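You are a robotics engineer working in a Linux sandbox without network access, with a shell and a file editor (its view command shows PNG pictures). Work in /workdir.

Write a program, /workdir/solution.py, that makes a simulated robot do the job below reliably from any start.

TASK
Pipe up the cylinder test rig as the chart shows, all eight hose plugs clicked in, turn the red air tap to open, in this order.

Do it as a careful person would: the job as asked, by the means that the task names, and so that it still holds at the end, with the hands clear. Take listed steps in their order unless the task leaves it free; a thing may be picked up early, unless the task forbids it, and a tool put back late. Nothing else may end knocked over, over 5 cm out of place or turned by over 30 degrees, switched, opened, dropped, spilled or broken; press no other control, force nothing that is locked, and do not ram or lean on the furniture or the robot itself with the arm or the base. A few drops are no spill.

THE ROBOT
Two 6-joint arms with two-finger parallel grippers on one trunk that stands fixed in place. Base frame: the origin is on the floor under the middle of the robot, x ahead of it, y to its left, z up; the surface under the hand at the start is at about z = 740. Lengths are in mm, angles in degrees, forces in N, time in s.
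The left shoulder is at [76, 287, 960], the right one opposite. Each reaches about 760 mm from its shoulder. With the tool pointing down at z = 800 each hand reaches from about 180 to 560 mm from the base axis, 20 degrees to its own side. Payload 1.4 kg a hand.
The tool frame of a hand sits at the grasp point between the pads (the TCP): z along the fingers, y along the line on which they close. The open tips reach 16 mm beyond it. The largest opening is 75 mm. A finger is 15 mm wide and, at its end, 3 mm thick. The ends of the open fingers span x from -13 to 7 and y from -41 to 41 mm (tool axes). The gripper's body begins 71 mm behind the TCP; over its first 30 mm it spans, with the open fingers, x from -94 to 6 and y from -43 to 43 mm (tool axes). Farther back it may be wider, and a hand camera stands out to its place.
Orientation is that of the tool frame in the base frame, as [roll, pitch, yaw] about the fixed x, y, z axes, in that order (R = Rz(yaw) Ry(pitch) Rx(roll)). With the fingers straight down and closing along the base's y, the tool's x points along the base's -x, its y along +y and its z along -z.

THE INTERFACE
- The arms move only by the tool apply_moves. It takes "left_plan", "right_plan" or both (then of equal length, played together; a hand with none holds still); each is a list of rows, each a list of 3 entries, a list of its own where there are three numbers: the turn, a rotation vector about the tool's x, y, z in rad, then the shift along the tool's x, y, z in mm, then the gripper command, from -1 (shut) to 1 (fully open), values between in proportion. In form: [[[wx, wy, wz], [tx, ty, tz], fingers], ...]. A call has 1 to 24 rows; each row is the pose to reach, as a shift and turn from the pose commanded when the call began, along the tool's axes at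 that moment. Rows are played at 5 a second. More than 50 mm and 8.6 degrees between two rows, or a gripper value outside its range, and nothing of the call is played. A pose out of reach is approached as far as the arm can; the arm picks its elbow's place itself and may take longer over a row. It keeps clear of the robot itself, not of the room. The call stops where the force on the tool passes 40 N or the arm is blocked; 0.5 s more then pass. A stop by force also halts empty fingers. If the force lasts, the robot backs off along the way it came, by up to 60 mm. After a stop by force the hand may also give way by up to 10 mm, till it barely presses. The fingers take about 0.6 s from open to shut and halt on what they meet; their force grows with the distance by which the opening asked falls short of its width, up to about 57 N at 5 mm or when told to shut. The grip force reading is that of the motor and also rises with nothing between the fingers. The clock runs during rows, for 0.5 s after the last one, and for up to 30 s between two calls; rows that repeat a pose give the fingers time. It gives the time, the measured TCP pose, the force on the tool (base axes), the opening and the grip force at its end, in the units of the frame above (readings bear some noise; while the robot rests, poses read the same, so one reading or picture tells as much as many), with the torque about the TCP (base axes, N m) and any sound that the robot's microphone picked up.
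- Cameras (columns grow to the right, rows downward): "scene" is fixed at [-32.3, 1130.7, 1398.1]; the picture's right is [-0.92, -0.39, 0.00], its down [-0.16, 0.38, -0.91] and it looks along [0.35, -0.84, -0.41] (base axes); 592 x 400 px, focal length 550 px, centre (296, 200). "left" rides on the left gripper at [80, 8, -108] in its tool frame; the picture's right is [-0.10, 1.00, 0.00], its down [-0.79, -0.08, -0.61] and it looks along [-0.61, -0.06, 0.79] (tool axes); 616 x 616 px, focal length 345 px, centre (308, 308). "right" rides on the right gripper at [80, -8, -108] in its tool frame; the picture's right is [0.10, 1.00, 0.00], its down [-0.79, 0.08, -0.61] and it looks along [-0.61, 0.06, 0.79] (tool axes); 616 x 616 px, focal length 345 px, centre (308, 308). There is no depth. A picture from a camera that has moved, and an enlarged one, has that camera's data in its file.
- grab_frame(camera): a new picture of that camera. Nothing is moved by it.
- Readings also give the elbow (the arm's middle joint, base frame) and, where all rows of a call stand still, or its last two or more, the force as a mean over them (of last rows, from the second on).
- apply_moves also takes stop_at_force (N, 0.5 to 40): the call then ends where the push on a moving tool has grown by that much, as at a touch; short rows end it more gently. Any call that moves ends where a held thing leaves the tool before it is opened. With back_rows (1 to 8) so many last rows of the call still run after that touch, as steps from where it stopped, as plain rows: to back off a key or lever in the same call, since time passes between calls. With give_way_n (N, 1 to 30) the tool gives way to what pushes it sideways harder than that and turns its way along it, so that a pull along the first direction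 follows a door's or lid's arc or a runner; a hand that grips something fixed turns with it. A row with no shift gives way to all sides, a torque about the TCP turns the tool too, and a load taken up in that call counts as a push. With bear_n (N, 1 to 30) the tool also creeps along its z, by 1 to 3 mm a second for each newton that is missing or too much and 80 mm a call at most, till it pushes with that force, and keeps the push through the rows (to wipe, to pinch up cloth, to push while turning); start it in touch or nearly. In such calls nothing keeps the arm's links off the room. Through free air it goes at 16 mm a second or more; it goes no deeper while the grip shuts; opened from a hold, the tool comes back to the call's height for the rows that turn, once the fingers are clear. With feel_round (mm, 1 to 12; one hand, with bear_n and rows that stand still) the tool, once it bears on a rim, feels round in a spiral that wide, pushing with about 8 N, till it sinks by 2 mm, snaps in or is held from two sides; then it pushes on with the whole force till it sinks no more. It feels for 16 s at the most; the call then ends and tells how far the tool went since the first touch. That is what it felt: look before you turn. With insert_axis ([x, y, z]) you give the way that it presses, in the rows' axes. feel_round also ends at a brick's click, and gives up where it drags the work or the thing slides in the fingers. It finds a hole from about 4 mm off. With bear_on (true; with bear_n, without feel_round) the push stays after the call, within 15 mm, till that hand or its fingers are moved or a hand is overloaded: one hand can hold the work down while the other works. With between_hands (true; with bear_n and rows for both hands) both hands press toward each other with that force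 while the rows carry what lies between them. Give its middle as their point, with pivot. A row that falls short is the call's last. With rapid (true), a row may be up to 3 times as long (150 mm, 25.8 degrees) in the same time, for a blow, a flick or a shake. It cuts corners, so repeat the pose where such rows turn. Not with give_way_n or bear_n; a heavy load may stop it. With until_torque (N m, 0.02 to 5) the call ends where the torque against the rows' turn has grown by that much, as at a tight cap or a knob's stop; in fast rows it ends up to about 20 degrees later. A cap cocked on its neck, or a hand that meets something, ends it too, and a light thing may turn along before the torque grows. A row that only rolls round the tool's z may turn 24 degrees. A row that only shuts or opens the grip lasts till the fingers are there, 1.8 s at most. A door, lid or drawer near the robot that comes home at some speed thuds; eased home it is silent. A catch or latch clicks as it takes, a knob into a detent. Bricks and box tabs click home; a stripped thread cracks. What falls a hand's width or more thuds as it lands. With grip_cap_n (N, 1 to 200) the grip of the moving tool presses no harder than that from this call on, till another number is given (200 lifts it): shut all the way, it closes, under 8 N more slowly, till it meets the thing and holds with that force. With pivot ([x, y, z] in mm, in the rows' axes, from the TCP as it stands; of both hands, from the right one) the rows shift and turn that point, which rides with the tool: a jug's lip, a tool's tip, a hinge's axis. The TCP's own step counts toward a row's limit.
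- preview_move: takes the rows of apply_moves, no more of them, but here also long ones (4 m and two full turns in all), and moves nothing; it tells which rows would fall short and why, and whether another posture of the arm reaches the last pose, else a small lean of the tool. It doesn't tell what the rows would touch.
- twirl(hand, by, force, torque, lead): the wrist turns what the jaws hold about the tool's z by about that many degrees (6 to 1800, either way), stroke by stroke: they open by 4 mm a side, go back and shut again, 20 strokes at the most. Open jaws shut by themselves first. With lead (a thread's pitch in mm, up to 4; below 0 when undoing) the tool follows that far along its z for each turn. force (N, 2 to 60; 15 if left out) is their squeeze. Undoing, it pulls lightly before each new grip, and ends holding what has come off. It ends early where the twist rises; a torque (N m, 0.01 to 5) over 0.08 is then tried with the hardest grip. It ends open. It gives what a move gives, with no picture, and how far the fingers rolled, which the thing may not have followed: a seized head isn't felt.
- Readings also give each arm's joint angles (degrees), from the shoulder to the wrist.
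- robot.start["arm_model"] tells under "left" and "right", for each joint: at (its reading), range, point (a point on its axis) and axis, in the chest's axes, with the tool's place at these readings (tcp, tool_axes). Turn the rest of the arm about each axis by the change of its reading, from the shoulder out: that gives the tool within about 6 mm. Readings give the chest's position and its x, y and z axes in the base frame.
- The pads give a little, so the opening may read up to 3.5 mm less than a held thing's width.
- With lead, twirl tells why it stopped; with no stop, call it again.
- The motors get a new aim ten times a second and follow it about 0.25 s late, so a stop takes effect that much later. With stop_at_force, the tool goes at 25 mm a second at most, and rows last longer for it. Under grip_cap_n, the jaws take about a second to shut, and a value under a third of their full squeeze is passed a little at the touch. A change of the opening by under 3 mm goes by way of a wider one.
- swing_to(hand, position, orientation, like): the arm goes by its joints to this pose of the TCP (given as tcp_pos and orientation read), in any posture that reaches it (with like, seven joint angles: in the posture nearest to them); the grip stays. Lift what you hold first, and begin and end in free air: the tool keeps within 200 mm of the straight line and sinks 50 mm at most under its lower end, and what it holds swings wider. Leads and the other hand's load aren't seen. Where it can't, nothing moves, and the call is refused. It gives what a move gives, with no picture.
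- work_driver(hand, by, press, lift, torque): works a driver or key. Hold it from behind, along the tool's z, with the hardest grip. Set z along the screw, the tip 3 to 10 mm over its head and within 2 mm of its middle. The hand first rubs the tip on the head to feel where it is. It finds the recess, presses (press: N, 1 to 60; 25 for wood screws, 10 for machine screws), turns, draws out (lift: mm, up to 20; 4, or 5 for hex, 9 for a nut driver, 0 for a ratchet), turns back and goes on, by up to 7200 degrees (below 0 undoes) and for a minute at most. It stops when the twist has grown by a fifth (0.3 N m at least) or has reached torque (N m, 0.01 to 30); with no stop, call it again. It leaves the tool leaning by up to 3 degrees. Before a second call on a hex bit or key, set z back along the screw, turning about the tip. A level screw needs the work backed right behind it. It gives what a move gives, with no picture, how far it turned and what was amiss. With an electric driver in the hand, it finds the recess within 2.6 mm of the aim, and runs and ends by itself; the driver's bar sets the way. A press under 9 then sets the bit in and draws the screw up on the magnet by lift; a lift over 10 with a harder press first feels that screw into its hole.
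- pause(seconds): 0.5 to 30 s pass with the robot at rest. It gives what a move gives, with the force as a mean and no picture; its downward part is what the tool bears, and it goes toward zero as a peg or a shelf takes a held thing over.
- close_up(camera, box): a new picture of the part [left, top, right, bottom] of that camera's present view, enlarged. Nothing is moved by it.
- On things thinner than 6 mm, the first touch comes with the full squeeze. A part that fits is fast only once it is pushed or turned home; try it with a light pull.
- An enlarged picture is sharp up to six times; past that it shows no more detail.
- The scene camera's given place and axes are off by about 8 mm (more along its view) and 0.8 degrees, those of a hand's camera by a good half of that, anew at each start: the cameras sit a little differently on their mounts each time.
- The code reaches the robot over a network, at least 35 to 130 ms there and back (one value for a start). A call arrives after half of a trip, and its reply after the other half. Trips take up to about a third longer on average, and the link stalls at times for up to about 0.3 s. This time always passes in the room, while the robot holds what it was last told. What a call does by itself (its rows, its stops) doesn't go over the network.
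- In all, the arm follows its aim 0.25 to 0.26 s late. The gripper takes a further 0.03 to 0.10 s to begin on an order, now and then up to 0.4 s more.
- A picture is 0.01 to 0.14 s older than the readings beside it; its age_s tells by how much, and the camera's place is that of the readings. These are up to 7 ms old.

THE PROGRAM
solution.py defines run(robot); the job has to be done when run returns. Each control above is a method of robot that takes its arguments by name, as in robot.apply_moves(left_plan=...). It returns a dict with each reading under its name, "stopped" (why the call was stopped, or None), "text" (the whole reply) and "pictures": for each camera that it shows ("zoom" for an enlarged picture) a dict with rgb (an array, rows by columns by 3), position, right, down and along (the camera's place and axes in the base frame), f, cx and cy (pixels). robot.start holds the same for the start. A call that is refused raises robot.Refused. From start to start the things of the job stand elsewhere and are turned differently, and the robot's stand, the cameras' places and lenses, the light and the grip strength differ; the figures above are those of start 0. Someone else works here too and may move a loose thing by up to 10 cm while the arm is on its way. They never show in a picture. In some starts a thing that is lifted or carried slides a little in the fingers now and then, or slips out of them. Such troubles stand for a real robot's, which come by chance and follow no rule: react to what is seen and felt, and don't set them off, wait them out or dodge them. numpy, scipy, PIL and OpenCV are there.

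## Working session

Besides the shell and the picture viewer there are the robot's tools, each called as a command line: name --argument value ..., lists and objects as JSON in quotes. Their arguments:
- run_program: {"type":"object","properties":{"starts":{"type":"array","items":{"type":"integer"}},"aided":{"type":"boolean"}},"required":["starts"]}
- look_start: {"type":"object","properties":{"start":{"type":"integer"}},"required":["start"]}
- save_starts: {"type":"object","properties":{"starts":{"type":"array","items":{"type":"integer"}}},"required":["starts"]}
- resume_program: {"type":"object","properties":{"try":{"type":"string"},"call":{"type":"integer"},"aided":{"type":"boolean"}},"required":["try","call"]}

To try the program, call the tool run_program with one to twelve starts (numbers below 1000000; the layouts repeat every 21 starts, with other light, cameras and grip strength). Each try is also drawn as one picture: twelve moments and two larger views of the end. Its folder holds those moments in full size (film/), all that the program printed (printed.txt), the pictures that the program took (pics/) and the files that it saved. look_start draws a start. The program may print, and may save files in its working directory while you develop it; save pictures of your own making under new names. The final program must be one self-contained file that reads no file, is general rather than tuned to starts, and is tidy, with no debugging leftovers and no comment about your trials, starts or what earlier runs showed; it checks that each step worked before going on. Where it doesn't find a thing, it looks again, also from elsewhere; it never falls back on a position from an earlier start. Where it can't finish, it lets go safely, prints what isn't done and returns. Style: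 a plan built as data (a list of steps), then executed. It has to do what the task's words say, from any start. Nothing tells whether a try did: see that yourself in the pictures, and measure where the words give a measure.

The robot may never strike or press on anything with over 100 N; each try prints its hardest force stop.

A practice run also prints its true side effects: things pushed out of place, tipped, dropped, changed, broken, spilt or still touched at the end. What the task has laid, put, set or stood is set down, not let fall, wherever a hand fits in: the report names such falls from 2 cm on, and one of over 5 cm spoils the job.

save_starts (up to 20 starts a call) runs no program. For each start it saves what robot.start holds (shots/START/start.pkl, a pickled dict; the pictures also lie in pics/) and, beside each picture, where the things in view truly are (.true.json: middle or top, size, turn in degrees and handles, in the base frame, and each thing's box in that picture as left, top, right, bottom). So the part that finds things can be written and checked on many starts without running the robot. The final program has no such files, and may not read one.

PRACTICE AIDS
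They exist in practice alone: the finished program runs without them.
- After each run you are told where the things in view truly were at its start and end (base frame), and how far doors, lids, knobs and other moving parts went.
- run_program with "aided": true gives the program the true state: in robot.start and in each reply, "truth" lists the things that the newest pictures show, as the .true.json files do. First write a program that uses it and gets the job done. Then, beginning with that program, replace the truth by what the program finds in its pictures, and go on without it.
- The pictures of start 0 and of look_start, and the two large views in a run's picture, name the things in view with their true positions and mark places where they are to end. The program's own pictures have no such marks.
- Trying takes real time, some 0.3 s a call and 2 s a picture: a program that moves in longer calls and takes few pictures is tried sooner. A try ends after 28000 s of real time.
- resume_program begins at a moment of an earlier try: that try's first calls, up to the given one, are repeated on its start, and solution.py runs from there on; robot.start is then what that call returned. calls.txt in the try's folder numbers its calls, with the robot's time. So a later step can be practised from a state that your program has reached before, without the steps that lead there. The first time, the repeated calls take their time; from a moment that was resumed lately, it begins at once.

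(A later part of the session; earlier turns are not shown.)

```bash
cd /workdir && cat src/e_room.py src/f_grip.py
```

```text
# ---------------------------------------------------------------- keeping clear

def arch(one, other):
    """Balls around a hose whose plugs stand upright with their middles at two places."""
    a, b, t = one + PLUG_REAR * UP, other + PLUG_REAR * UP, np.linspace(0, 1, 15)[:, None]
    height = 1.86 * np.sqrt(max(HOSE_LENGTH ** 2 - (b - a) @ (b - a), 0))
    line = a + (b - a) * t * t * (3 - 2 * t) + height * t * (1 - t) * UP
    return np.c_[line, 6 + 16 * np.sin(np.pi * t)]


class Room:
    """What a hand keeps clear of: hard things, and the hoses that stand on the rig."""

    # Table, the rig's plate, tap, the tray and its parts, the neighbouring table.
    BOXES = np.r_[RIG.blocks, [[-280, -900, 600, 400, 900, TABLE_Z],
                               [-190, -34, 700, 25, 263, PLATE_Z], [-26, -26, 780, 26, 26, 809],
                               [-225, -490, 700, 45, -305, 755], [-200, -470, 700, 30, -335, 795],
                               [-400, 525, 600, 400, 900, 800]]]

    def __init__(self):
        self.seated, self.hoses = [], {}

    def hard_gap(self, balls):
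        plugs = [np.r_[socket(port) - [8, 8, 0], socket(port) + [8, 8, 33]] for port in self.seated]
        chart = np.maximum((balls[:, :3] - [50, 0, TABLE_Z]) @ [-0.82, 0, 0.57],
                           np.abs(balls[:, 1] - 117) - 220)
        return min(box_gap(balls, np.vstack([self.BOXES] + plugs)), (chart - balls[:, 3]).min())

    def soft_gap(self, balls):
        hoses = np.vstack([[0, 0, 0, 0]] + [arch(*ends) for ends in self.hoses.values()])
        return (cdist(balls[:, :3], hoses[:, :3]) - balls[:, 3:] - hoses[:, 3]).min()

    def allows(self, hand, p, R, opening, gap=2.0):
        """Whether the gripper fits in at a pose and the arm reaches it."""
        return (self.hard_gap(placed(gripper_balls(hand.sign, opening), p, R)) > gap
                and hand.joints(p, R, hand.home, margin=2) is not None)

    def is_free(self, hand, p, R):
        """Whether the arm reaches a pose and the gripper is well clear of everything there."""
        return (self.soft_gap(placed(gripper_balls(hand.sign, hand.opening), p, R)) > 22
                and self.allows(hand, p, R, hand.opening, gap=20))

    def shortfall(self, hand, way, trailing):
        """By how much a way passes nearer to things than it should."""
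        if min(map(hand.body_gap, way[1:])) < min(hand.body_gap(way[0]), 0):
            return np.inf
        shape, poses = gripper_balls(hand.sign, hand.opening), [hand.pose(q) for q in way]
        if hand.held:
            shape = np.r_[shape, np.c_[hand.held.at(np.array([-20.0, -5, 10])), [7, 8, 8]]]
        gaps = []
        for p, R in poses:
            balls = placed(shape, p, R)
            if trailing:
                hanging = p + np.outer((20, 45, 75), -UP) + 52 * trailing * R[:, 1]
                hanging[:, 2] = np.maximum(hanging[:, 2], TABLE_Z + 40)
                balls = np.r_[balls, np.c_[hanging, [12] * 3]]
            gaps.append((self.hard_gap(balls), self.soft_gap(balls)))
        gaps, wanted = np.array(gaps), 20
        for end in (0, -1):
            away = np.array([[np.linalg.norm(p - poses[end][0])] for p, _ in poses])
            wanted = np.minimum(wanted, gaps[end] - 2 + 0.25 * away)
        return np.maximum(wanted - gaps, 0).max(0) @ [1, 0.25]


def ways(hand, goal):
    """Ways to the joint readings of a goal: straight, and over higher or nearer corners."""
    def exits(q):
        p, R = hand.pose(q)
        shifts = (60 * UP, 130 * UP, 200 * UP, 60 * UP - 70 * EX, 150 * UP - 70 * EX)
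        lines = [[]] + [hand.line(p + shift, R, begin=q) for shift in shifts]
        return [[q] + line for line in lines if line is not None]
    for out, into in itertools.product(exits(hand.q), exits(goal)):
        for corners in ([out[-1], into[-1]], [out[-1], hand.stance(300, 200, 1050, 20), into[-1]]):
            across = [q for a, b in zip(corners, corners[1:]) for q in hand.sweep(b, begin=a)]
            yield out + across + into[-2::-1]


def travel(hand, p, R, trailing=0):
    """Goes to a pose by a clear way; a hose's other end may hang on the trailing side."""
    goal = hand.joints(p, R, hand.home)
    if goal is None:
        raise Setback(f"the {hand.side} hand can't reach there")
    least, best = 15, None
    for way in sorted(ways(hand, goal), key=len):
        shortfall = ROOM.shortfall(hand, way, trailing)
        if shortfall < least - 0.5:
            least, best = shortfall, way
        if least < 0.5:
            break
    if best is None:
        raise Setback(f"the {hand.side} hand has no clear way")
    hand.slack = (hand.slack + hand.PLAY) / 2
    hand.follow(best[1:])


ROOM = Room()
# ---------------------------------------------------------------- handling a plug

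AROUND_PLUG, ON_PLUG = 27.0, 13.0


def heading(yaw):
    return np.array([np.cos(np.radians(yaw)), np.sin(np.radians(yaw)), 0])


def frame(axis, facing):
    side = unit(np.cross(axis, facing))
    return np.c_[axis, np.cross(side, axis), side]


def pose_for(held, middle, axis, facing):
    """The tool pose that gives a held plug a place and axis, the fingers facing one way."""
    R = frame(axis, facing) @ frame(held.axis, UP).T
    return middle - R @ held.middle, R


def over_socket(held, port, yaw, height, shift=0.0):
    """The tool pose with the held plug upright, its tip at a height over a socket."""
    return pose_for(held, socket(port) + (height - PLUG_TIP) * UP + shift, UP, heading(yaw))


def socket_yaw(hand, held, port):
    """The first heading from which the hand can put a held plug into a socket, if any."""
    return next((yaw for yaw in APPROACHES[port] if all(
        ROOM.allows(hand, *over_socket(held, port, yaw, height), AROUND_PLUG)
        for height in (-SEAT_DEPTH, 30))), None)


def grips(hand, plug, facings, slants, depths=(11.5, 13, 14.5), rises=(0,)):
    """The ways to take a plug: how it would lie in the fingers, and which way they face.

    The slant is the angle from the fingers' direction to the plug's tip, the depth how far
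    out along the fingers its axis lies, the rise how far behind its middle it is gripped.
    """
    facings = [facing for facing in facings if abs(facing @ plug.axis) < 0.8]
    for slant, rise, facing, depth in itertools.product(np.radians(slants), rises, facings, depths):
        axis = -np.array([np.sin(slant), 0, np.cos(slant)])
        held = Plug(plug.colour, [-2, 0, depth] - rise * axis, axis, spread([1.5, 0.4, 1.5], 2))
        p, R = pose_for(held, plug.middle, plug.axis, facing)
        if all(ROOM.allows(hand, p - back * R[:, 2], R, AROUND_PLUG) for back in (0, 20, 45)):
            yield held, facing


def is_loose(view, plug):
    """Whether a plug in a view is another than those in the sockets."""
    ray = unit(plug.middle - view.t)
    return all(np.linalg.norm(np.cross(ray, seat(port) - view.t)) > 10 for port in ROOM.seated)


def loose_plugs(hand, view, prior, size, least=0.48):
    """The loose plugs that agree with a prior, in an enlarged part of the view."""
    near = hand.zoom(view, prior.middle, size)
    return [plug for plug in find_plugs(near, prior, near.depth(prior.middle))
            if plug.score > least and is_loose(view, plug)]


def take(hand, plug, held, facing):
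    """Grips a plug, after a last look from close by, and lifts it a little."""
    hand.set_fingers(AROUND_PLUG)
    p, R = pose_for(held, plug.middle, plug.axis, facing)
    travel(hand, p - 45 * R[:, 2], R)
    if not RIG.hides(hand.camera()[1], plug.at(np.array([-14.0]))).any():
        prior = Plug(plug.colour, plug.middle, plug.axis, spread([7, 7, 1.5], [7, 7, 3]))
        plugs = loose_plugs(hand, hand.look(), prior, 110)
        if not plugs:
            raise Setback(f"the {plug.colour} plug is no longer where it was seen")
        plug = min(plugs, key=lambda other: np.linalg.norm(other.middle - prior.middle))
        p, R = pose_for(held, plug.middle, plug.axis, facing)
        if not ROOM.allows(hand, p, R, AROUND_PLUG, gap=-1):
            raise Setback(f"the {plug.colour} plug has moved to where the hand doesn't fit")
    hand.move(p - 22 * R[:, 2], R, step=15)
    hand.settle(p - 22 * R[:, 2], R, within=2)
    hand.move(p, R, step=7)
    hand.settle(p, R, within=1.2, tries=2)
    p, R = hand.pose()
    hand.set_fingers(0)
    if abs(hand.opening - ON_PLUG) > 2.5:
        raise Setback(f"the fingers shut to {hand.opening:.0f} mm instead of on a plug")
    found = plug.carried(-R.T @ p, R.T)
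    hand.held = Plug(plug.colour, found.middle * [1, 0, 1], unit(found.axis * [1, 0, 1]),
                     held.doubt)
    hand.trail = [hand.q]
    hand.move(p + 30 * UP, step=12)


def look_at_held(hand):
    """Measures how the held plug lies in the fingers, where it may have slid or turned."""
    held = hand.held
    view = hand.look()
    p, R = hand.pose()
    near = hand.zoom(view, p + R @ held.middle, 85)
    near.R, near.t = hand.camera_on_tool()
    prior = Plug(held.colour, held.middle * [1, 0, 1], held.axis,
                 spread([6, 0.8, 6], [22, 1.5, 22]))
    plugs = find_plugs(near, prior, near.depth(held.middle), gripped=True)
    if not plugs or plugs[0].score < 0.65:
        raise Setback(f"the {held.colour} plug doesn't sit well in the fingers")
    hand.held = plugs[0]


def press_in(hand, port):
    """Lowers the held plug and, if it finds the hole, presses it home; tells whether it holds."""
    tip, (p, R), above = hand.held.at(PLUG_TIP), hand.pose(), hand.q
    start, lead = p + R @ tip, hand.command - hand.q - hand.trend * hand.slack

    def depth():
        now, axes = hand.pose()
        return SOCKET_Z - (now + axes @ tip)[2]

    def push(to, force):
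        q = hand.joints(p + (SOCKET_Z - to - start[2]) * UP, R, margin=0)
        if q is None:
            raise Setback(f"socket {port} is out of reach")
        play = np.clip(3 * (q - above), -hand.slack, hand.slack)
        return q + lead + play + hand.spring(tip, -force * UP)

    def ease(command):
        hand.play([(hand.command + command) / 2, command])
        return "snap" in str(hand.reply.get("heard"))

    hand.play([push(-1, 0), push(1, 0), push(3, 0), push(4, 2), push(4, 4), push(4, 4)])
    holds = False
    if 2.5 < depth() < 10:
        clicked = any(ease(push(min(depth() + 1, SEAT_DEPTH + 1), force))
                      for force in np.arange(7, 27, 2.4))
        ease(push(SEAT_DEPTH, 0))
        for force in (5,) if clicked else (5, 10, 15):
            ease(push(min(depth() - 2, SEAT_DEPTH - 3), -force))
        holds = depth() > SEAT_DEPTH - (5 if clicked else 8)
    ease(push(SEAT_DEPTH if holds else -6, 0))
    hand.trend = np.zeros(6)
    return holds


def plug_in(hand, port, hose, other_end):
    """Clicks the held plug, which is above a socket, into it and lets it go."""
    for ahead, aside in ((0, 0), (2.5, 0), (-2.5, 0), (0, 2.5), (0, -2.5), (5, 0), (-5, 0)):
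        look_at_held(hand)
        yaw = socket_yaw(hand, hand.held, port)
        if yaw is None:
            raise Setback(f"the {hand.held.colour} plug has turned in the fingers")
        shift = ahead * heading(yaw) + aside * heading(yaw + 90)
        hand.move(*over_socket(hand.held, port, yaw, 12, shift), step=12)
        hand.move(*over_socket(hand.held, port, yaw, 4, shift), step=5)
        hand.settle(*over_socket(hand.held, port, yaw, 4, shift))
        if press_in(hand, port):
            ROOM.seated.append(port)
            ROOM.hoses[hose] = seat(port), other_end
            return release(hand, -heading(yaw) + 0.5 * UP)
        hand.move(*over_socket(hand.held, port, yaw, 25), step=10)
    raise Setback(f"the {hand.held.colour} plug doesn't click into {port}")


def release(hand, away):
    """Opens the fingers and draws them off the plug."""
    hand.held = None
    hand.set_fingers(AROUND_PLUG)
    p, R = hand.pose()
    for distance in (30, 70):
        way = hand.line(p + distance * unit(away), R, step=15)
        if way:
            hand.follow(way, rest=0)


def let_go(hand):
    """Frees the fingers. A plug that they still hold is first taken back the way it came."""
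    try:
        hand.relax()
        if hand.held and hand.opening > ON_PLUG - 4:
            here = np.abs(np.array(hand.trail) - hand.q).max(1).argmin()
            hand.follow(hand.trail[here::-1])
    except Setback as setback:
        print(f"putting the plug back: {setback}")
    try:
        if hand.grip == -1 or ROOM.hard_gap(placed(gripper_balls(hand.sign, 0), *hand.pose())) < 15:
            release(hand, 0.3 * UP - hand.pose()[1][:, 2])
    except Setback as setback:
        print(f"letting go: {setback}")
```

```bash
cd /workdir && cat src/g_job.py src/h_plan.py
```

```text
# ---------------------------------------------------------------- finding the hoses

def table_marks(view):
    """Where on the table hoses and plugs show in a view."""
    maps = colour_maps(view.rgb, 1.0)
    rows, columns = np.nonzero(np.maximum(maps["blue"], maps["warm"])[::3, ::3] > 0.6)
    return view.at_height(3.0 * np.c_[columns, rows], TABLE_Z + 4)


def survey(hand, colour, attempt):
    """The plugs of a hose on the hand's side of the table, and what else lies there."""
    plugs, marks = [], []
    middle = hand.sign * (RIG_MIDDLE[1] - hand.errors[10]) + 270 + (0, -70, 50)[attempt % 3]
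    for lean in (-5, 22):
        travel(hand, *hand.pose(hand.stance(300, middle, 1000, lean)))
        hand.set_fingers(75)
        view = hand.look()
        plugs += [plug for plug in lying_plugs(view, colour) if is_loose(view, plug)]
        marks.append(table_marks(view))
    kept = []
    for plug in sorted(plugs, key=lambda plug: -plug.score):
        x, y, _ = plug.middle - RIG_MIDDLE
        if (plug.score > 0.52 and abs(x + 20) < 200 and 0 < hand.sign * y < 430
                and ROOM.hard_gap(np.r_[plug.middle, 0][None]) > 3
                and all(np.linalg.norm(plug.middle - other.middle) > 13 for other in kept)):
            kept.append(plug)
    return kept[:2], np.vstack(marks)


def look_from(hand, target, yaw, lean, nearest):
    """A view of a target from one side, or None where the hand has no room for that."""
    for distance in nearest + np.arange(0, 100, 30):
        pose = viewpoint(hand, target, yaw, lean, distance, above=14)
        if ROOM.is_free(hand, *pose):
            travel(hand, *pose)
            return hand.look()
    return None


def pin_down(hand, prior, yaw, size):
    """Looks for a loose plug on the rig from several sides till two looks agree on one."""
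    seen = []
    hand.set_fingers(AROUND_PLUG)
    for turned, lean in ((-25, 35), (20, 40), (0, 15), (-55, 35), (50, 35), (-5, 55)):
        view = look_from(hand, (seen + [prior])[0].middle, yaw + turned, lean, 240)
        if view:
            for earlier in seen:
                again = loose_plugs(hand, view, earlier.loosened(1.5, 5), 100)
                if again:
                    return again[0]
            seen = sorted(seen + loose_plugs(hand, view, prior, size), key=lambda p: -p.score)[:3]
    raise Setback(f"no loose {prior.colour} plug is to be seen")


# ---------------------------------------------------------------- bringing a plug within reach

HANDY_SLANTS = (63, 67, 71)
ANY_SLANTS = (75, 85, 95, 105, 115, 125, 135, 60, -90, -105, -75, -120, -60, -45, 45, 30)


def any_grip(hand, plug):
    """Some way to take a plug, from above where that can be done."""
    around = [heading(-hand.sign * yaw) for yaw in (45, 20, 70, 0, 90, -20, -45)]
    return next(itertools.chain(grips(hand, plug, [-UP], ANY_SLANTS),
                                grips(hand, plug, around, (50, 40, 60, 30, 75, 15))), None)


def lay_down(hand, marks):
    """Lays the held plug on a free spot of the table where it can be gripped for plugging in."""
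    held, (p, _) = hand.held, hand.pose()
    marks = marks[np.linalg.norm((marks - p)[:, :2], axis=1) > 30]
    spots = [Plug(held.colour, [x, RIG_MIDDLE[1] + hand.sign * y, TABLE_Z + HEX_R], heading(yaw),
                  spread(3, 5))
             for x in range(-230, -110, 20) for y in range(215, 340, 20) for yaw in (0, -15, 15)]

    def cost(spot):
        room = cdist(spot.at(np.array([-15.0, 10])), marks).min(initial=35)
        return np.linalg.norm(spot.middle - p) + 60 * abs(spot.axis[1]) - 12 * room

    for spot in sorted(spots, key=cost):
        down, R = pose_for(held, spot.middle, spot.axis, -UP)
        if (ROOM.allows(hand, down, R, AROUND_PLUG, gap=-3)
                and ROOM.allows(hand, down + 30 * UP, R, AROUND_PLUG)
                and all(any(grips(hand, spot.changed(np.r_[x, 0, 0, 0, 0, 0], spot.doubt),
                                  [-UP], HANDY_SLANTS[:1])) for x in (-12, 12))):
            travel(hand, down + 30 * UP, R)
            hand.move(down + 8 * UP, R, step=10)
            hand.move(down, R, step=4)
            return release(hand, -R[:, 2])
    raise Setback("there is no free spot for the hose")


def shift_hose(hand, plugs, marks):
    """Draws a hose to a free spot of the table by one of its plugs."""
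    for plug in plugs:
        grip = any_grip(hand, plug)
        if grip:
            take(hand, plug, *grip)
            if plug.middle[2] > PLATE_Z + 4:
                hand.move(hand.pose()[0] + 110 * UP)
            return lay_down(hand, marks)
    raise Setback(f"the {plugs[0].colour} hose lies out of reach")


def stand_aside(hand, plug, spot):
    """Stands the free end of a hose on an open spot of the rig's plate."""
    grip = any_grip(hand, plug)
    if not grip:
        raise Setback(f"the free {plug.colour} plug can't be gripped")
    take(hand, plug, *grip)
    facing = hand.pose()[1] @ frame(hand.held.axis, UP)[:, 1]
    for place in ((*plug.middle[:2], 850), (*spot, 850), (*spot, PLATE_Z - PLUG_TIP + 3)):
        hand.move(*pose_for(hand.held, np.array(place), UP, facing), step=15)
    release(hand, 0.3 * UP - hand.pose()[1][:, 2])


# ---------------------------------------------------------------- the steps

def park(hand, attempt=0):
    goal = hand.stance(280, 380, 1020, 0)
    if hand.sightings:
        travel(hand, *hand.pose(goal))
    else:
        hand.follow(hand.sweep(goal))


def get_bearings(hand, attempt):
    """Finds the rig and learns the arm's errors from pictures of it."""
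    if hand.fingertips:
        return
    hand.sightings = []
    hand.set_fingers(75)
    hand.follow(hand.sweep(hand.stance(300, (100, 0, 200)[attempt % 3], 1030, 15)))
    if not find_rig(hand):
        raise Setback("the rig isn't in view")
    views = []
    for yaw, lean, distance in ((20, 10, 330), (0, 45, 260), (60, 45, 260), (55, 15, 300),
                                (20, -5, 340), (25, 50, 280)):
        p, R = viewpoint(hand, RIG_MIDDLE, -hand.sign * yaw, lean, distance)
        while ROOM.soft_gap(placed(gripper_balls(hand.sign, 75), p, R)) < 30:
            p = p + 10 * UP
        if ROOM.allows(hand, p, R, 75, gap=30):
            travel(hand, p, R)
            views.append(hand.look())
    if len(hand.sightings) < 4:
        raise Setback("the rig is seen too poorly")
    tips = find_fingertips([view.picture["rgb"] for view in views])
    if len(tips) < 2:
        raise Setback("the fingertips aren't in view")
    hand.fingertips = views[-1].picture, hand.opening / 2 + 1.75, tips
    hand.learn()


def fetch_hose(hand, attempt, hose):
    """Takes a hose by the plug that leaves its other end on the trailing side."""
    def handy_grip(plug):
        return next((grip for grip in grips(hand, plug, [-UP], HANDY_SLANTS)
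                     if socket_yaw(hand, grip[0], hose.cylinder) is not None), None)

    for shifts in range(3):
        plugs, marks = survey(hand, hose.colour, attempt)
        if len(plugs) == 1 and shifts == 0:
            more, _ = survey(hand, hose.colour, attempt + 1)
            plugs += [plug for plug in more if np.linalg.norm(plug.middle - plugs[0].middle) > 13][:1]
        if plugs:
            centre = np.mean([plug.middle for plug in plugs], 0)
            plugs.sort(key=lambda p: -hose.trailing * np.cross(p.axis, centre - p.middle)[2])
            grip = handy_grip(plugs[0]) if len(plugs) + shifts > 1 else None
            if grip:
                return take(hand, plugs[0], *grip)
        else:
            on_rig = Plug(hose.colour, RIG_MIDDLE + [-40, 70 * hand.sign, 0], np.zeros(3),
                          spread([70, 70, 14], [60, 60, 30]))
            plugs = [pin_down(hand, on_rig, -40 * hand.sign, 330)]
        shift_hose(hand, plugs, marks)
    raise Setback(f"the {hose.colour} hose can't be gripped for plugging in")


def first_plug(hand, attempt, hose):
    """Takes a hose from the table and plugs one end into the cylinder."""
    port = hose.cylinder
    if port in ROOM.seated or hose.valve in ROOM.seated:
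        return
    fetch_hose(hand, attempt, hose)
    yaw = socket_yaw(hand, hand.held, port)
    if yaw is None:
        raise Setback(f"socket {port} is out of reach")
    # The hanging end comes down a little way off, so that it doesn't land on the cylinder.
    aside = heading(yaw + 90 * hose.trailing)
    hand.move(hand.pose()[0] + 30 * UP, step=20)
    travel(hand, *over_socket(hand.held, port, yaw, 85, 25 * aside - 40 * heading(yaw)),
           hose.trailing)
    hand.move(*over_socket(hand.held, port, yaw, 85, 25 * aside))
    hand.move(*over_socket(hand.held, port, yaw, 10, 25 * aside), step=15)
    plug_in(hand, port, hose, socket(port) + 52 * aside - 19 * UP)


def second_plug(hand, attempt, hose):
    """Takes the free end of a hose that stands on the rig and plugs it in, too."""
    fixed, port = sorted((hose.cylinder, hose.valve), key=lambda port: port not in ROOM.seated)
    if port in ROOM.seated:
        return
    if fixed not in ROOM.seated:
        raise Setback(f"the {hose.colour} hose isn't on the rig")
    near = Plug(hose.colour, ROOM.hoses[hose][1], UP, spread([15, 15, 10], [14, 14, 2]))
    far = Plug(hose.colour, socket(fixed) - 12 * UP, UP, spread([55, 55, 16], [30, 30, 12]))
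    plug = pin_down(hand, far if attempt % 2 else near, hose.look_yaw, 280 if attempt % 2 else 130)
    ROOM.hoses[hose] = seat(fixed), plug.middle
    # At a small slant the hose lies between the fingers' roots, and needs slack for that.
    has_slack = np.linalg.norm(socket(port) - socket(fixed)) < 130
    facings = [heading(yaw) for yaw in hose.grip_yaws[attempt // 2:]]
    grip = next((grip for grip in grips(hand, plug, facings, (63, 60, 57) + (54, 50) * int(has_slack),
                                        (12.5,), (0, 3, 5.5))
                 if socket_yaw(hand, grip[0], port) is not None), None)
    if not grip:
        stand_aside(hand, plug, hose.open_spot)
        ROOM.hoses[hose] = seat(fixed), np.array([*hose.open_spot, PLATE_Z - PLUG_TIP])
        raise Setback(f"the free {hose.colour} plug had to be moved first")
    take(hand, plug, *grip)
    yaw = socket_yaw(hand, hand.held, port)
    if yaw is None:
        raise Setback(f"socket {port} is out of reach")
    corners = [(*plug.middle[:2], 860), *(hose.detour if port == hose.valve else ()),
               socket(port) + 64 * UP - 30 * heading(yaw)]
    for part, corner in zip(np.linspace(0, 1, len(corners)), corners):
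        hand.move(*pose_for(hand.held, np.array(corner), UP,
                            (1 - part) * grip[1] + part * heading(yaw)), step=20)
    hand.move(*over_socket(hand.held, port, yaw, 25), step=15)
    plug_in(hand, port, hose, seat(fixed))


def check_plugs(hand, attempt):
    """Strikes off the sockets in which no plug is to be seen any more."""
    shares = {port: [] for port in ROOM.seated}
    for yaw, lean in ((10, 45), (35, 50), (60, 45), (25, 25)):
        view = look_from(hand, RIG_MIDDLE + 30 * UP, -hand.sign * yaw, lean, 320)
        for port in shares if view else ():
            uv = view.pixels(socket(port) + np.outer((1, 4, 9, 14, 19), UP))
            if view.shows(uv).all():
                shares[port].append(sample(colour_maps(view.rgb, 1.0)["warm"], uv[None]).mean())
    ROOM.seated = [port for port in shares if not shares[port] or np.median(shares[port]) > 0.45]


def tap_angle(hand, yaw):
    """How far the red handle is turned, in degrees, from the box that best fits a picture."""
    travel(hand, *viewpoint(hand, TAP_HANDLE, yaw, 30, 230, above=14))
    view = hand.zoom(hand.look(), TAP_HANDLE, 90)
    r, g, b = np.moveaxis(blur(view.rgb, 1.5), 2, 0)
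    red = (r > 1.7 * g + 10) & (r > 1.5 * b + 10)
    corners = np.array(list(itertools.product((-26, 20), (-4, 4), (-10, 10))), float)

    def overlap(angle):
        uv = view.pixels(TAP_HANDLE + corners @ turn(UP * np.radians(angle)).T)
        box = cv2.fillConvexPoly(np.zeros(red.shape, np.uint8), cv2.convexHull(uv.astype(int)), 1)
        return (red & (box > 0)).sum() / (red | (box > 0)).sum()

    angle = max(range(-110, 21), key=overlap)
    if overlap(angle) < 0.5:
        raise Setback("the tap's handle isn't in view")
    return angle


def open_tap(hand, attempt):
    """Turns the tap: first held by the handle's ends, then by its sides."""
    def at_tap(yaw, back=0):
        R = attitude(yaw, 50)
        return TAP_HANDLE + 2 * UP - R @ [-2, 0, 8 + back], R

    if len(ROOM.seated) < len(SOCKETS):
        raise Setback("the tap stays shut, since a plug is missing")
    for stroke in range(5):
        hand.set_fingers(66)
        angle = tap_angle(hand, (75, 55, 90)[attempt % 3])
        if angle < TAP_OPEN + 3 + stroke // 2:
            return
        first, last = (90 + angle, 20) if angle > -45 else (90, 70)
        travel(hand, *at_tap(first, 55))
        hand.move(*at_tap(first, 25), step=15)
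        hand.settle(*at_tap(first, 25), within=2)
        hand.move(*at_tap(first), step=8)
        hand.set_fingers(0)
        way = [hand.q]
        for yaw in np.linspace(first, last, 3 + int(abs(first - last) / 4))[1:]:
            way += hand.line(*at_tap(yaw), begin=way[-1]) or []
        hand.follow(way[1:], rest=2)
        hand.relax()
        hand.set_fingers(66)
        hand.move(*at_tap(last, 55), step=15)
    raise Setback("the tap doesn't stay open")
# ---------------------------------------------------------------- the plan

class Hose(NamedTuple):
    """A line of the chart, and how the hand goes about it."""
    colour: str
    cylinder: str
    valve: str
    trailing: int           # the free end hangs to the hand's left (1) or right (-1)
    open_spot: tuple        # where the free end stands clear on the rig's plate
    look_yaw: int           # the heading from which it is best seen there
    grip_yaws: tuple        # the headings from which it is taken, in order of choice
    detour: tuple = ()      # corners that keep its hose off the fingers and earlier hoses


LEFT_BLUE = Hose("blue", "A", "2", -1, (-124, 212), -20, (-65, -50, -80, -35, -20, -5))
LEFT_YELLOW = Hose("yellow", "B", "1", 1, (-117, 177), 0, (30, 42, 15, 0, -15, -30),
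                   ((-125, 225, 890), (-80, 285, 900)))
RIGHT_YELLOW = Hose("yellow", "D", "3", -1, (-98, 64), 75, (60, 68, 52, 75, 45, 90),
                    ((-90, -30, 860), (-30, 15, 870), (-10, 70, 865)))
RIGHT_BLUE = Hose("blue", "C", "4", -1, (-96, -15), 70, (60, 68, 52, 75, 45, 90),
                  ((-85, -100, 860), (-20, -55, 870), (-5, 10, 875)))

PLAN = [
    ("make room", "right", park),
    ("find the rig", "left", get_bearings),
    ("blue hose into A", "left", first_plug, LEFT_BLUE),
    ("blue hose into 2", "left", second_plug, LEFT_BLUE),
    ("yellow hose into B", "left", first_plug, LEFT_YELLOW),
    ("yellow hose into 1", "left", second_plug, LEFT_YELLOW),
    ("make room", "left", park),
    ("find the rig", "right", get_bearings),
    ("yellow hose into D", "right", first_plug, RIGHT_YELLOW),
    ("yellow hose into 3", "right", second_plug, RIGHT_YELLOW),
    ("blue hose into C", "right", first_plug, RIGHT_BLUE),
    ("blue hose into 4", "right", second_plug, RIGHT_BLUE),
    ("check the plugs", "right", check_plugs),
    ("open the air tap", "right", open_tap),
    ("take the hand clear", "right", park),
]
ATTEMPTS, ROUNDS = 6, 2


def carry_out(hand, name, action, details):
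    """Tries a step till it has worked; tells whether it has."""
    for attempt in range(ATTEMPTS):
        try:
            action(hand, attempt, *details)
            return True
        except Setback as setback:
            print(f"{name}: {setback}")
            let_go(hand)
    return False


def run(robot):
    """Goes through the plan, and once more if a step fails: steps that are done do nothing."""
    hands = {side: Hand(robot, side) for side in ("left", "right")}
    for _ in range(ROUNDS):
        for number, (name, side, action, *details) in enumerate(PLAN):
            if not carry_out(hands[side], name, action, details):
                if hands[side].fingertips:
                    carry_out(hands[side], "check the plugs", check_plugs, ())
                carry_out(hands[side], "take the hand clear", park, ())
                break
        else:
            print("The rig is piped up and the tap is open.")
            return
    print("Not done:", "; ".join(step[0] for step in PLAN[number:]))
```

```bash
cd /workdir && cat src/b_view.py src/c_plug.py
```

```text
# ---------------------------------------------------------------- pictures

class View:
    """A picture with the place (t) and axes (R: right, down, along) of its camera."""

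    def __init__(self, picture, R, t):
        self.picture, self.R, self.t = picture, R, t
        self.rgb, self.f = picture["rgb"], picture["f"]
        self.centre = np.array([picture["cx"], picture["cy"]]) - 0.5

    def moved(self, by):
        return View(self.picture, turn(by[:3]) @ self.R, self.t + by[3:])

    def depth(self, X):
        return (X - self.t) @ self.R[:, 2]

    def pixels(self, X):
        Y = (X - self.t) @ self.R
        return Y[..., :2] / np.maximum(Y[..., 2:], 1) * self.f + self.centre

    def ray(self, uv):
        flat = (uv - self.centre) / self.f
        return unit(np.concatenate([flat, np.ones_like(flat[..., :1])], -1) @ self.R.T)

    def at_height(self, uv, z):
        ray = self.ray(uv)
        return self.t + ray * (z - self.t[2]) / np.minimum(ray[..., 2:], -1e-3)

    def shows(self, uv, border=3):
        return ((uv > border) & (uv < np.array(self.rgb.shape[1::-1]) - 1 - border)).all(-1)

    def edge_normals(self, X, along, outward):
        """Where bits of edge lie in the picture, and their outward normals there."""
        uv = self.pixels(X)
        normal = unit((self.pixels(X + 0.1 * along) - uv)[:, ::-1] * [-1, 1] + 1e-12)
        side = ((self.pixels(X + 0.1 * outward) - uv) * normal).sum(1)
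        return uv, normal * np.where(side < 0, -1, 1)[:, None]


def edge_slopes(view, X, normal):
    """How many pixels along its normal an edge goes for each mm that its point moves."""
    Y = (X - view.t) @ view.R
    return np.c_[normal, -(normal * Y[:, :2]).sum(1) / Y[:, 2]] * view.f / Y[:, 2:] @ view.R.T


def blur(image, sigma):
    return cv2.GaussianBlur(image.astype(np.float32), (0, 0), sigma)


def sample(image, uv):
    grid = uv.reshape(-1, uv.shape[-2], 2).astype(np.float32)
    values = cv2.remap(image, grid, None, cv2.INTER_LINEAR, borderMode=cv2.BORDER_REPLICATE)
    return values.reshape(uv.shape[:-1] + image.shape[2:])


def find_edges(image, uv, normal, reach, least, step=0.5):
    """How far along each normal a grey picture falls, or a coloured one changes, most."""
    s = np.arange(-reach - 2 * step, reach + 2.1 * step, step)
    profile = sample(image, uv[:, None] + normal[:, None] * s[:, None])
    fall, s = profile[:, :-2] - profile[:, 2:], s[2:-2]
    fall = np.linalg.norm(fall, axis=2) if image.ndim == 3 else fall
    before, here, after = fall[:, :-2], fall[:, 1:-1], fall[:, 2:]
    peak = (here >= before) & (here > after) & (here > least)
    best = np.arange(len(uv)), np.argmax(peak * here * (1 - 0.5 * (s / reach) ** 2), 1)
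    curve = np.minimum(before - 2 * here + after, -1e-6)[best]
    return s[best[1]] + step / 2 * (before - after)[best] / curve, (peak * here)[best]


def robust_step(J, misses, scale, noise, prior, pull):
    """A Gauss-Newton step that ignores stray edges, and the information behind it."""
    step = np.zeros(J.shape[1])
    for _ in range(6):
        weight = 1 / (1 + ((misses - J @ step) / scale) ** 2) / noise ** 2
        information = J.T @ (J * weight[:, None])
        step = np.linalg.solve(information + prior, J.T @ (weight * misses) + prior @ pull)
    return step, information


# ---------------------------------------------------------------- the rig in a picture

class Rig:
    """The rig's white labels and dark socket holes, and the blocks that may hide them."""

    def __init__(self):
        self.bits = []
        for name, (x, y) in SOCKETS.items():
            self.hole(socket(name))
            if name.isdigit():
                self.label((-20.5, y, 769.5), UP, 18.4, 20.3)
                self.label((0, y + 18, 784), EX, 18.4, 16.3)
            else:
                self.label((x - 29, y, PLATE_Z), EX, 18.4, 20.3)
        self.label((-53, 0, PLATE_Z), EX, 12.4, 34.4)
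        self.label((-31, 41, PLATE_Z), EX, 12.4, 34.4)
        self.X, self.along, self.outward, self.facing = map(np.array, zip(*self.bits))
        self.blocks = np.array(
            [[-20, 50, 740, 20, 255, 783.5], [-92, 127, 740, -58, 243, 784],
             [-167, -13, 740, -133, 103, 784], [-81, 70, 759, -69, 140, 773],
             [-156, 90, 759, -144, 160, 773], [-17, -17, 740, 17, 17, 782]]
            + [[x - 9, y - 9, 770, x + 9, y + 9, 794] for x, y in SOCKETS.values()], float)

    def hole(self, middle):
        for angle in np.arange(12) * np.pi / 6:
            out = np.array([np.cos(angle), np.sin(angle), 0])
            self.bits.append((middle + 3.4 * out, np.cross(UP, out), -out, UP))

    def label(self, middle, up, height, width):
        for out, size, along, length in ((up, height, EY, width), (EY, width, up, height)):
            for side in (-1, 1):
                for part in (-0.3, -0.1, 0.1, 0.3):
                    X = middle + side * out * size / 2 + along * length * part
                    self.bits.append((X, along, side * out, np.cross(up, EY)))

    def hides(self, eye, X):
        way = (eye - X)[:, None] + 1e-6
        a, b = (self.blocks[:, :3] - X[:, None]) / way, (self.blocks[:, 3:] - X[:, None]) / way
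        enter, leave = np.minimum(a, b).max(2), np.maximum(a, b).min(2)
        return ((enter < leave) & (leave > 0.004) & (enter < 1)).any(1)

    def edges(self, view):
        uv, normal = view.edge_normals(self.X, self.along, self.outward)
        seen = ((unit(view.t - self.X) * self.facing).sum(1) > 0.2) & view.shows(uv)
        seen &= (view.depth(self.X) > 30) & ~self.hides(view.t, self.X)
        return self.X[seen], uv[seen], normal[seen]

    def guesses(self, view, reach):
        """Camera poses near the view's at which the labels match the picture best."""
        small = cv2.pyrDown(blur(view.rgb[..., 0], 1.2))
        slope = np.dstack([cv2.Sobel(small, -1, 1, 0), cv2.Sobel(small, -1, 0, 1)])
        slope /= np.linalg.norm(slope, axis=2, keepdims=True) + 60
        slope = np.pad(slope, ((reach, reach), (reach, reach), (0, 0)))
        way, found = RIG_MIDDLE - view.t, []
        for roll in np.radians(np.arange(-10, 11, 2.5)):
            for nearer in (-0.06, 0, 0.06):
                trial = view.moved(np.r_[unit(way) * roll, way * nearer])
                _, uv, normal = self.edges(trial)
                if len(uv) < 50:
                    continue
                pattern = np.zeros(small.shape + (2,), np.float32)
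                np.add.at(pattern, tuple(np.round(uv / 2).astype(int).T[::-1]), -normal)
                _, score, _, at = cv2.minMaxLoc(cv2.matchTemplate(slope, pattern, cv2.TM_CCORR))
                rays = trial.ray(uv.mean(0) + [2 * (np.array(at) - reach), [0, 0]])
                found.append((score, trial.moved(np.r_[np.cross(*rays), 0, 0, 0])))
        return [trial for _, trial in sorted(found, key=lambda f: -f[0])[:5]]

    def fit(self, view, reaches, turn_doubt, shift_doubt):
        """The view with its camera set right, the edges that agree, and their information."""
        red = blur(view.rgb[..., 0], 0.8)
        prior = np.diag([np.radians(turn_doubt) ** -2] * 3 + [shift_doubt ** -2.0] * 3)
        total = np.zeros(6)
        for reach in reaches:
            X, uv, normal = self.edges(view)
            if len(X) < 10:
                return view, 0, np.zeros((6, 6))
            misses, found = find_edges(red, uv, normal, reach, 5)
            X, normal, misses = X[found > 0], normal[found > 0], misses[found > 0]
            slope = edge_slopes(view, X, normal)
            J = np.c_[np.cross(slope, X - view.t), -slope]
            step, information = robust_step(J, misses, 0.2 * reach, 0.3 * reach, prior, -total)
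            view, total = view.moved(step), total + step
        return view, int((np.abs(misses - J @ step) < 0.7).sum()), information

    def white(self, view):
        """Gains that make the labels white."""
        X, uv, normal = self.edges(view)
        colours = sample(blur(view.rgb, 0.8), (uv - 2.5 * normal)[None])[0]
        colours = colours[(colours.min(1) > 110) & (colours.max(1) < 250)]
        if len(colours) < 10:
            return np.ones(3)
        return np.median(colours.mean(1, keepdims=True) / colours, 0)


RIG = Rig()


# ---------------------------------------------------------------- plugs in a picture

def ramp(values, low, high):
    return np.clip((values - low) / (high - low), 0, 1).astype(np.float32)


def colour_maps(rgb, scale):
    """How much each pixel looks like brass, steel or a hose, at scale pixels per mm."""
    smooth = blur(rgb, max(0.6, 0.15 * scale))
    r, g, b = np.moveaxis(smooth, 2, 0)
    amber = 0.4 * r + 0.6 * g
    warmth = (amber - b) / (amber + b + 20)
    warm = ramp(warmth, 0.04, 0.15) * ramp(g / (r + 1), 0.45, 0.6)
    disc = cv2.getStructuringElement(cv2.MORPH_ELLIPSE, (int(min(4.5 * scale, 15)) * 2 + 1,) * 2)
    warm = np.maximum(warm, cv2.morphologyEx(warm, cv2.MORPH_CLOSE, disc) * ramp(r, 170, 210))
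    return {"warm": warm, "brass": warm * (1 - 0.9 * ramp(warmth, 0.44, 0.58) * ramp(r, 90, 140)),
            "yellow": warm * ramp(warmth, 0.3, 0.46), "blue": ramp(-warmth, 0.25, 0.38),
            "steel": ramp(warmth, -0.25, -0.14) * ramp(r / (g + 1), 0.76, 0.9) * (1 - warm),
            "edges": np.dstack([12 * np.sqrt(smooth + 4), 100 * np.minimum(warmth, 0.3)])}


class Plug:
    """What is known of a plug: its hexagon's middle, its axis toward the hose, the doubt."""

    def __init__(self, colour, middle, axis, doubt, score=0.0):
        self.colour, self.middle, self.axis = colour, np.asarray(middle, float), axis
        self.doubt, self.score = doubt, score

    def at(self, s):
        return self.middle + np.multiply.outer(s, self.axis)

    def changed(self, by, doubt):
        return Plug(self.colour, self.middle + by[:3], unit(self.axis + by[3:6]), doubt, self.score)

    def loosened(self, shift, degrees):
        return self.changed(np.zeros(6), self.doubt + spread(shift, degrees))

    def carried(self, p, R):
        """The same plug in a frame in which its present frame has the pose p, R."""
        both = np.kron(np.eye(2), R)
        return Plug(self.colour, p + R @ self.middle, R @ self.axis,
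                    both @ self.doubt @ both.T, self.score)


def spread(shift, degrees):
    return np.diag(np.r_[np.ones(3) * shift, np.ones(3) * np.radians(degrees)] ** 2)


def grid(along, across, radius):
    return np.array([(s, w, max(radius ** 2 - w ** 2, 0) ** 0.5) for s in along for w in across])


# Patches on and around a plug (mm along, across, toward the eye), the map that they show or
# don't show, and their weight.
PATCHES = [
    (grid((-12.5, -7, -1, 3, 6.5), (-5.3, -2, 2, 5.3), 7), "brass", True, 4.0),
    (grid((-11, -5, 1, 7), (-10, 10), 0), "warm", False, 1.5),
    (grid((-18.5, -22), (-5.5, 0, 5.5), 7), "warm", False, 1.5),
    (grid((-19, -21, -23, -25), (-1, 1), 3), "steel", True, 0.7),
    (grid((17, 21), (-7.5, 7.5), 0), "warm", False, 0.7),
    (grid((12, 14.5), (-2.5, 0, 2.5), 5.5), "hose", True, 2.0),
    (grid((18, 21, 24, 27), (0,), 3), "hose", True, 0.8),
]


def likeness(maps, view, colour, states):
    """From 0 to 1: how much the picture looks like plugs in these states (middle, axis)."""
    middle, axis = states[:, :3], states[:, 3:]
    side = unit(np.cross(axis, view.t - middle) + 1e-9)
    uv = view.pixels(middle)[:, None]
    ways = view.pixels(middle[:, None] + np.stack([axis, side, np.cross(side, axis)], 1)) - uv
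    beyond = ways.copy()
    beyond[:, 2] *= np.sign((axis * (view.t - middle)).sum(1, keepdims=True))
    total = 0
    for points, name, wanted, weight in PATCHES:
        at = uv + points @ (ways if wanted else beyond)
        share = sample(maps[colour if name == "hose" else name], at).mean(1)
        total = total + weight * np.log(0.05 + 0.95 * (share if wanted else 1 - share))
    return np.exp(total / sum(patch[3] for patch in PATCHES))


def search_near(maps, view, prior, uv):
    """The plug that the prior allows and that best matches the picture near a pixel."""
    random = np.random.default_rng(0)
    firm, mean = np.linalg.inv(prior.doubt), np.r_[prior.middle, prior.axis]
    near = np.linalg.inv(prior.doubt[:3, :3] + 9 * np.eye(3))
    ray = view.ray(uv)
    reach = ray @ near @ (prior.middle - view.t) / (ray @ near @ ray)
    spot = view.t + reach * ray
    if reach < 60 or (spot - prior.middle) @ near @ (spot - prior.middle) > 16:
        return None
    place = np.linalg.inv(firm[:3, :3] + (np.eye(3) - 0.999 * np.outer(ray, ray)) / 4)
    axes = unit(random.multivariate_normal(prior.axis, 2 * prior.doubt[3:, 3:], 1200))
    slides = random.uniform(-7, 7, (1200, 1)) * (np.trace(prior.doubt[:3, :3]) > 40)
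    start = place @ (firm[:3, :3] @ (prior.middle - spot)) + spot
    states = np.c_[random.multivariate_normal(start, place, 1200) + slides * axes, axes]
    for _ in range(5):
        scores = likeness(maps, view, prior.colour, states)
        merit = scores - 0.004 * np.einsum("ni,ij,nj->n", states - mean, firm, states - mean)
        order = np.argsort(-merit)[:40]
        best = states[order][states[order, 3:] @ states[order[0], 3:] > 0.6]
        states = random.multivariate_normal(best.mean(0), 1.5 * np.cov(best.T, ddof=0)
                                            + spread(0.4, 2.5), 300)
        states[:, 3:] = unit(states[:, 3:])
    return Plug(prior.colour, best[:, :3].mean(0), unit(best[:, 3:].mean(0)), prior.doubt,
                scores[order[0]])


def outline(plug, eye, roll, gripped):
    """The visible edges of a plug: points on them, their directions, which are the hexagon's."""
    side = unit(np.cross(plug.axis, eye - plug.middle))
    axes = np.array([side, np.cross(side, plug.axis), plug.axis])
    bits = []
    for s, count in RIMS:
        radius = PROFILE[np.abs(PROFILE[:, 0] - s).argmin(), 1]
        bits += [(radius * np.cos(a), radius * np.sin(a), s, -np.sin(a), np.cos(a), 0, 0)
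                 for a in (np.arange(count) + 0.5) * 2 * np.pi / count]
    for s in FLANKS:
        radius, wider = np.interp([s, s + 0.1], *PROFILE.T)
        bits += [(sign * radius, 0, s, sign * (wider - radius), 0, 0.1, 0) for sign in (-1, 1)]
    corners = [HEX_R * np.array([np.cos(a), np.sin(a)]) for a in roll + np.arange(7) * np.pi / 3]
    for a, b in zip(corners, corners[1:]):
        bits += [(*a, s, 0, 0, 1, 1) for s in (-9.5, -8, -4, 0, 4, 7.5)]
        bits += [(*(a + part * (b - a)), s, *(b - a), 0, 1)
                 for part in (0.14, 0.38, 0.62, 0.86) for s in (HEX_FRONT, HEX_REAR)]
    bits = np.array(bits)
    X, sight = bits[:, :3], unit(axes @ (eye - plug.middle) - bits[:, :3])
    passed = X + sight * np.array([0.5, 1.2, 2.5, 4, 6, 9, 12])[:, None, None]
    solid = np.interp(passed[..., 2], *PROFILE.T, left=0, right=0)
    seen = (np.hypot(passed[..., 0], passed[..., 1]) > solid - 0.15).all(0)
    seen &= ~((bits[:, 6] > 0) & (bits[:, 5] > 0) & (X[:, 1] < -0.5))
    seen &= np.linalg.norm(np.cross(unit(bits[:, 3:6]), sight), axis=1) > 0.5
    if gripped:
        seen &= (X[:, 2] < -7) | (np.abs(X[:, 0]) < 5.6)
    outline.local = bits[seen]
    return plug.middle + X[seen] @ axes, unit(bits[seen, 3:6]) @ axes, bits[seen, 6]


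def fit_outline(maps, view, prior, plug, roll, gripped, reaches):
    """Fits a plug's edges to a picture, beginning at plug; tells how well they then lie."""
    scale = view.f / view.depth(plug.middle)
    firm = np.diag([0.0] * 6 + [25.0])
    firm[:6, :6] = np.linalg.inv(prior.doubt)
    firm[3:6, 3:6] += 1e3 * np.outer(plug.axis, plug.axis)
    aim = prior.axis if prior.axis.any() else unit(np.linalg.solve(firm[3:6, 3:6], plug.axis))
    for reach in reaches:
        X, along, angular = outline(plug, view.t, roll, gripped)
        uv, normal = view.edge_normals(X, along, along)
        misses, strength = find_edges(maps["edges"], uv, normal, max(reach * scale, 1.5), 2,
                                      max(0.5, 0.1 * scale))
        found = (strength > 0) & view.shows(uv)
        slope = edge_slopes(view, X, normal)
        twist = np.cross(X - plug.middle, slope)
        J = np.c_[slope, np.cross(twist, plug.axis), -angular * (twist @ plug.axis)][found]
        tolerance = max(0.2 * reach * scale, 0.35)
        step, information = robust_step(J, misses[found], tolerance, 2 * tolerance, firm,
                                        np.r_[prior.middle - plug.middle, aim - plug.axis, 0])
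        plug, roll = plug.changed(step, np.linalg.inv(information + firm)[:6, :6]), roll + step[6]
    agreed = np.tanh(strength[found] / 8) / (1 + ((misses[found] - J @ step) / (1.5 * tolerance)) ** 2)
    fit_outline.last = outline.local[found], misses[found] - J @ step, strength[found], slope[found], X[found]
    return agreed.sum() / len(X), plug, roll


def find_plugs(view, prior, distance, gripped=False):
    """The plugs in a view that agree with a prior, the likeliest first."""
    scale = view.f / distance
    maps = colour_maps(view.rgb, scale)
    solid = (blur(maps["brass"], 0.9 * scale) > 0.5).astype(np.uint8)
    radius = cv2.distanceTransform(solid, cv2.DIST_L2, 5)
    rough, plugs = [], []
    for _ in range(40):
        _, size, _, uv = cv2.minMaxLoc(radius)
        if size < 2.6 * scale:
            break
        cv2.circle(radius, uv, int(1.8 * size) + 1, 0, -1)
        rough.append(search_near(maps, view, prior, np.array(uv, float)))
    for plug in sorted(filter(None, rough), key=lambda p: -p.score):
        ray = unit(plug.middle - view.t)
        if plug.score < 0.55 or any(np.linalg.norm(np.cross(ray, other.middle - view.t)) < 11
                                    for other in plugs):
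            continue
        toward = unit(ray - ray @ plug.axis * plug.axis)
        tilts = [by for by in (0, -0.18, 0.18, -0.4, 0.4, -0.7, 0.7)
                 if by ** 2 <= 4 * toward @ prior.doubt[3:, 3:] @ toward]
        fits = [fit_outline(maps, view, prior, plug.changed(np.r_[0, 0, 0, by * toward], None),
                            roll, gripped, (2.5, 1.6, 1.0))
                for by in tilts for roll in np.radians([30, 10, 50])]
        share, fitted, _ = max((fit_outline(maps, view, prior, *fit[1:], gripped, (1.2, 0.8, 0.6, 0.6))
                                for fit in sorted(fits, key=lambda fit: -fit[0])[:3]),
                               key=lambda fit: fit[0])
        alike = {colour: likeness(maps, view, colour, np.r_[fitted.middle, fitted.axis][None])[0]
                 for colour in ("blue", "yellow")}
        if max(alike, key=alike.get) == prior.colour:
            fitted.parts = plug.score, share
            fitted.score = plug.score * share ** 0.5
            plugs.append(fitted)
    return sorted(plugs, key=lambda p: -p.score)


def lying_plugs(view, colour):
    """The plugs of a colour that lie on the table in a view."""
    anywhere = Plug(colour, [-100, 100, TABLE_Z + 8], np.zeros(3),
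                    spread([300, 400, 2], [60, 60, 4]))
    return find_plugs(view, anywhere, 1.1 * (view.t[2] - TABLE_Z))
```

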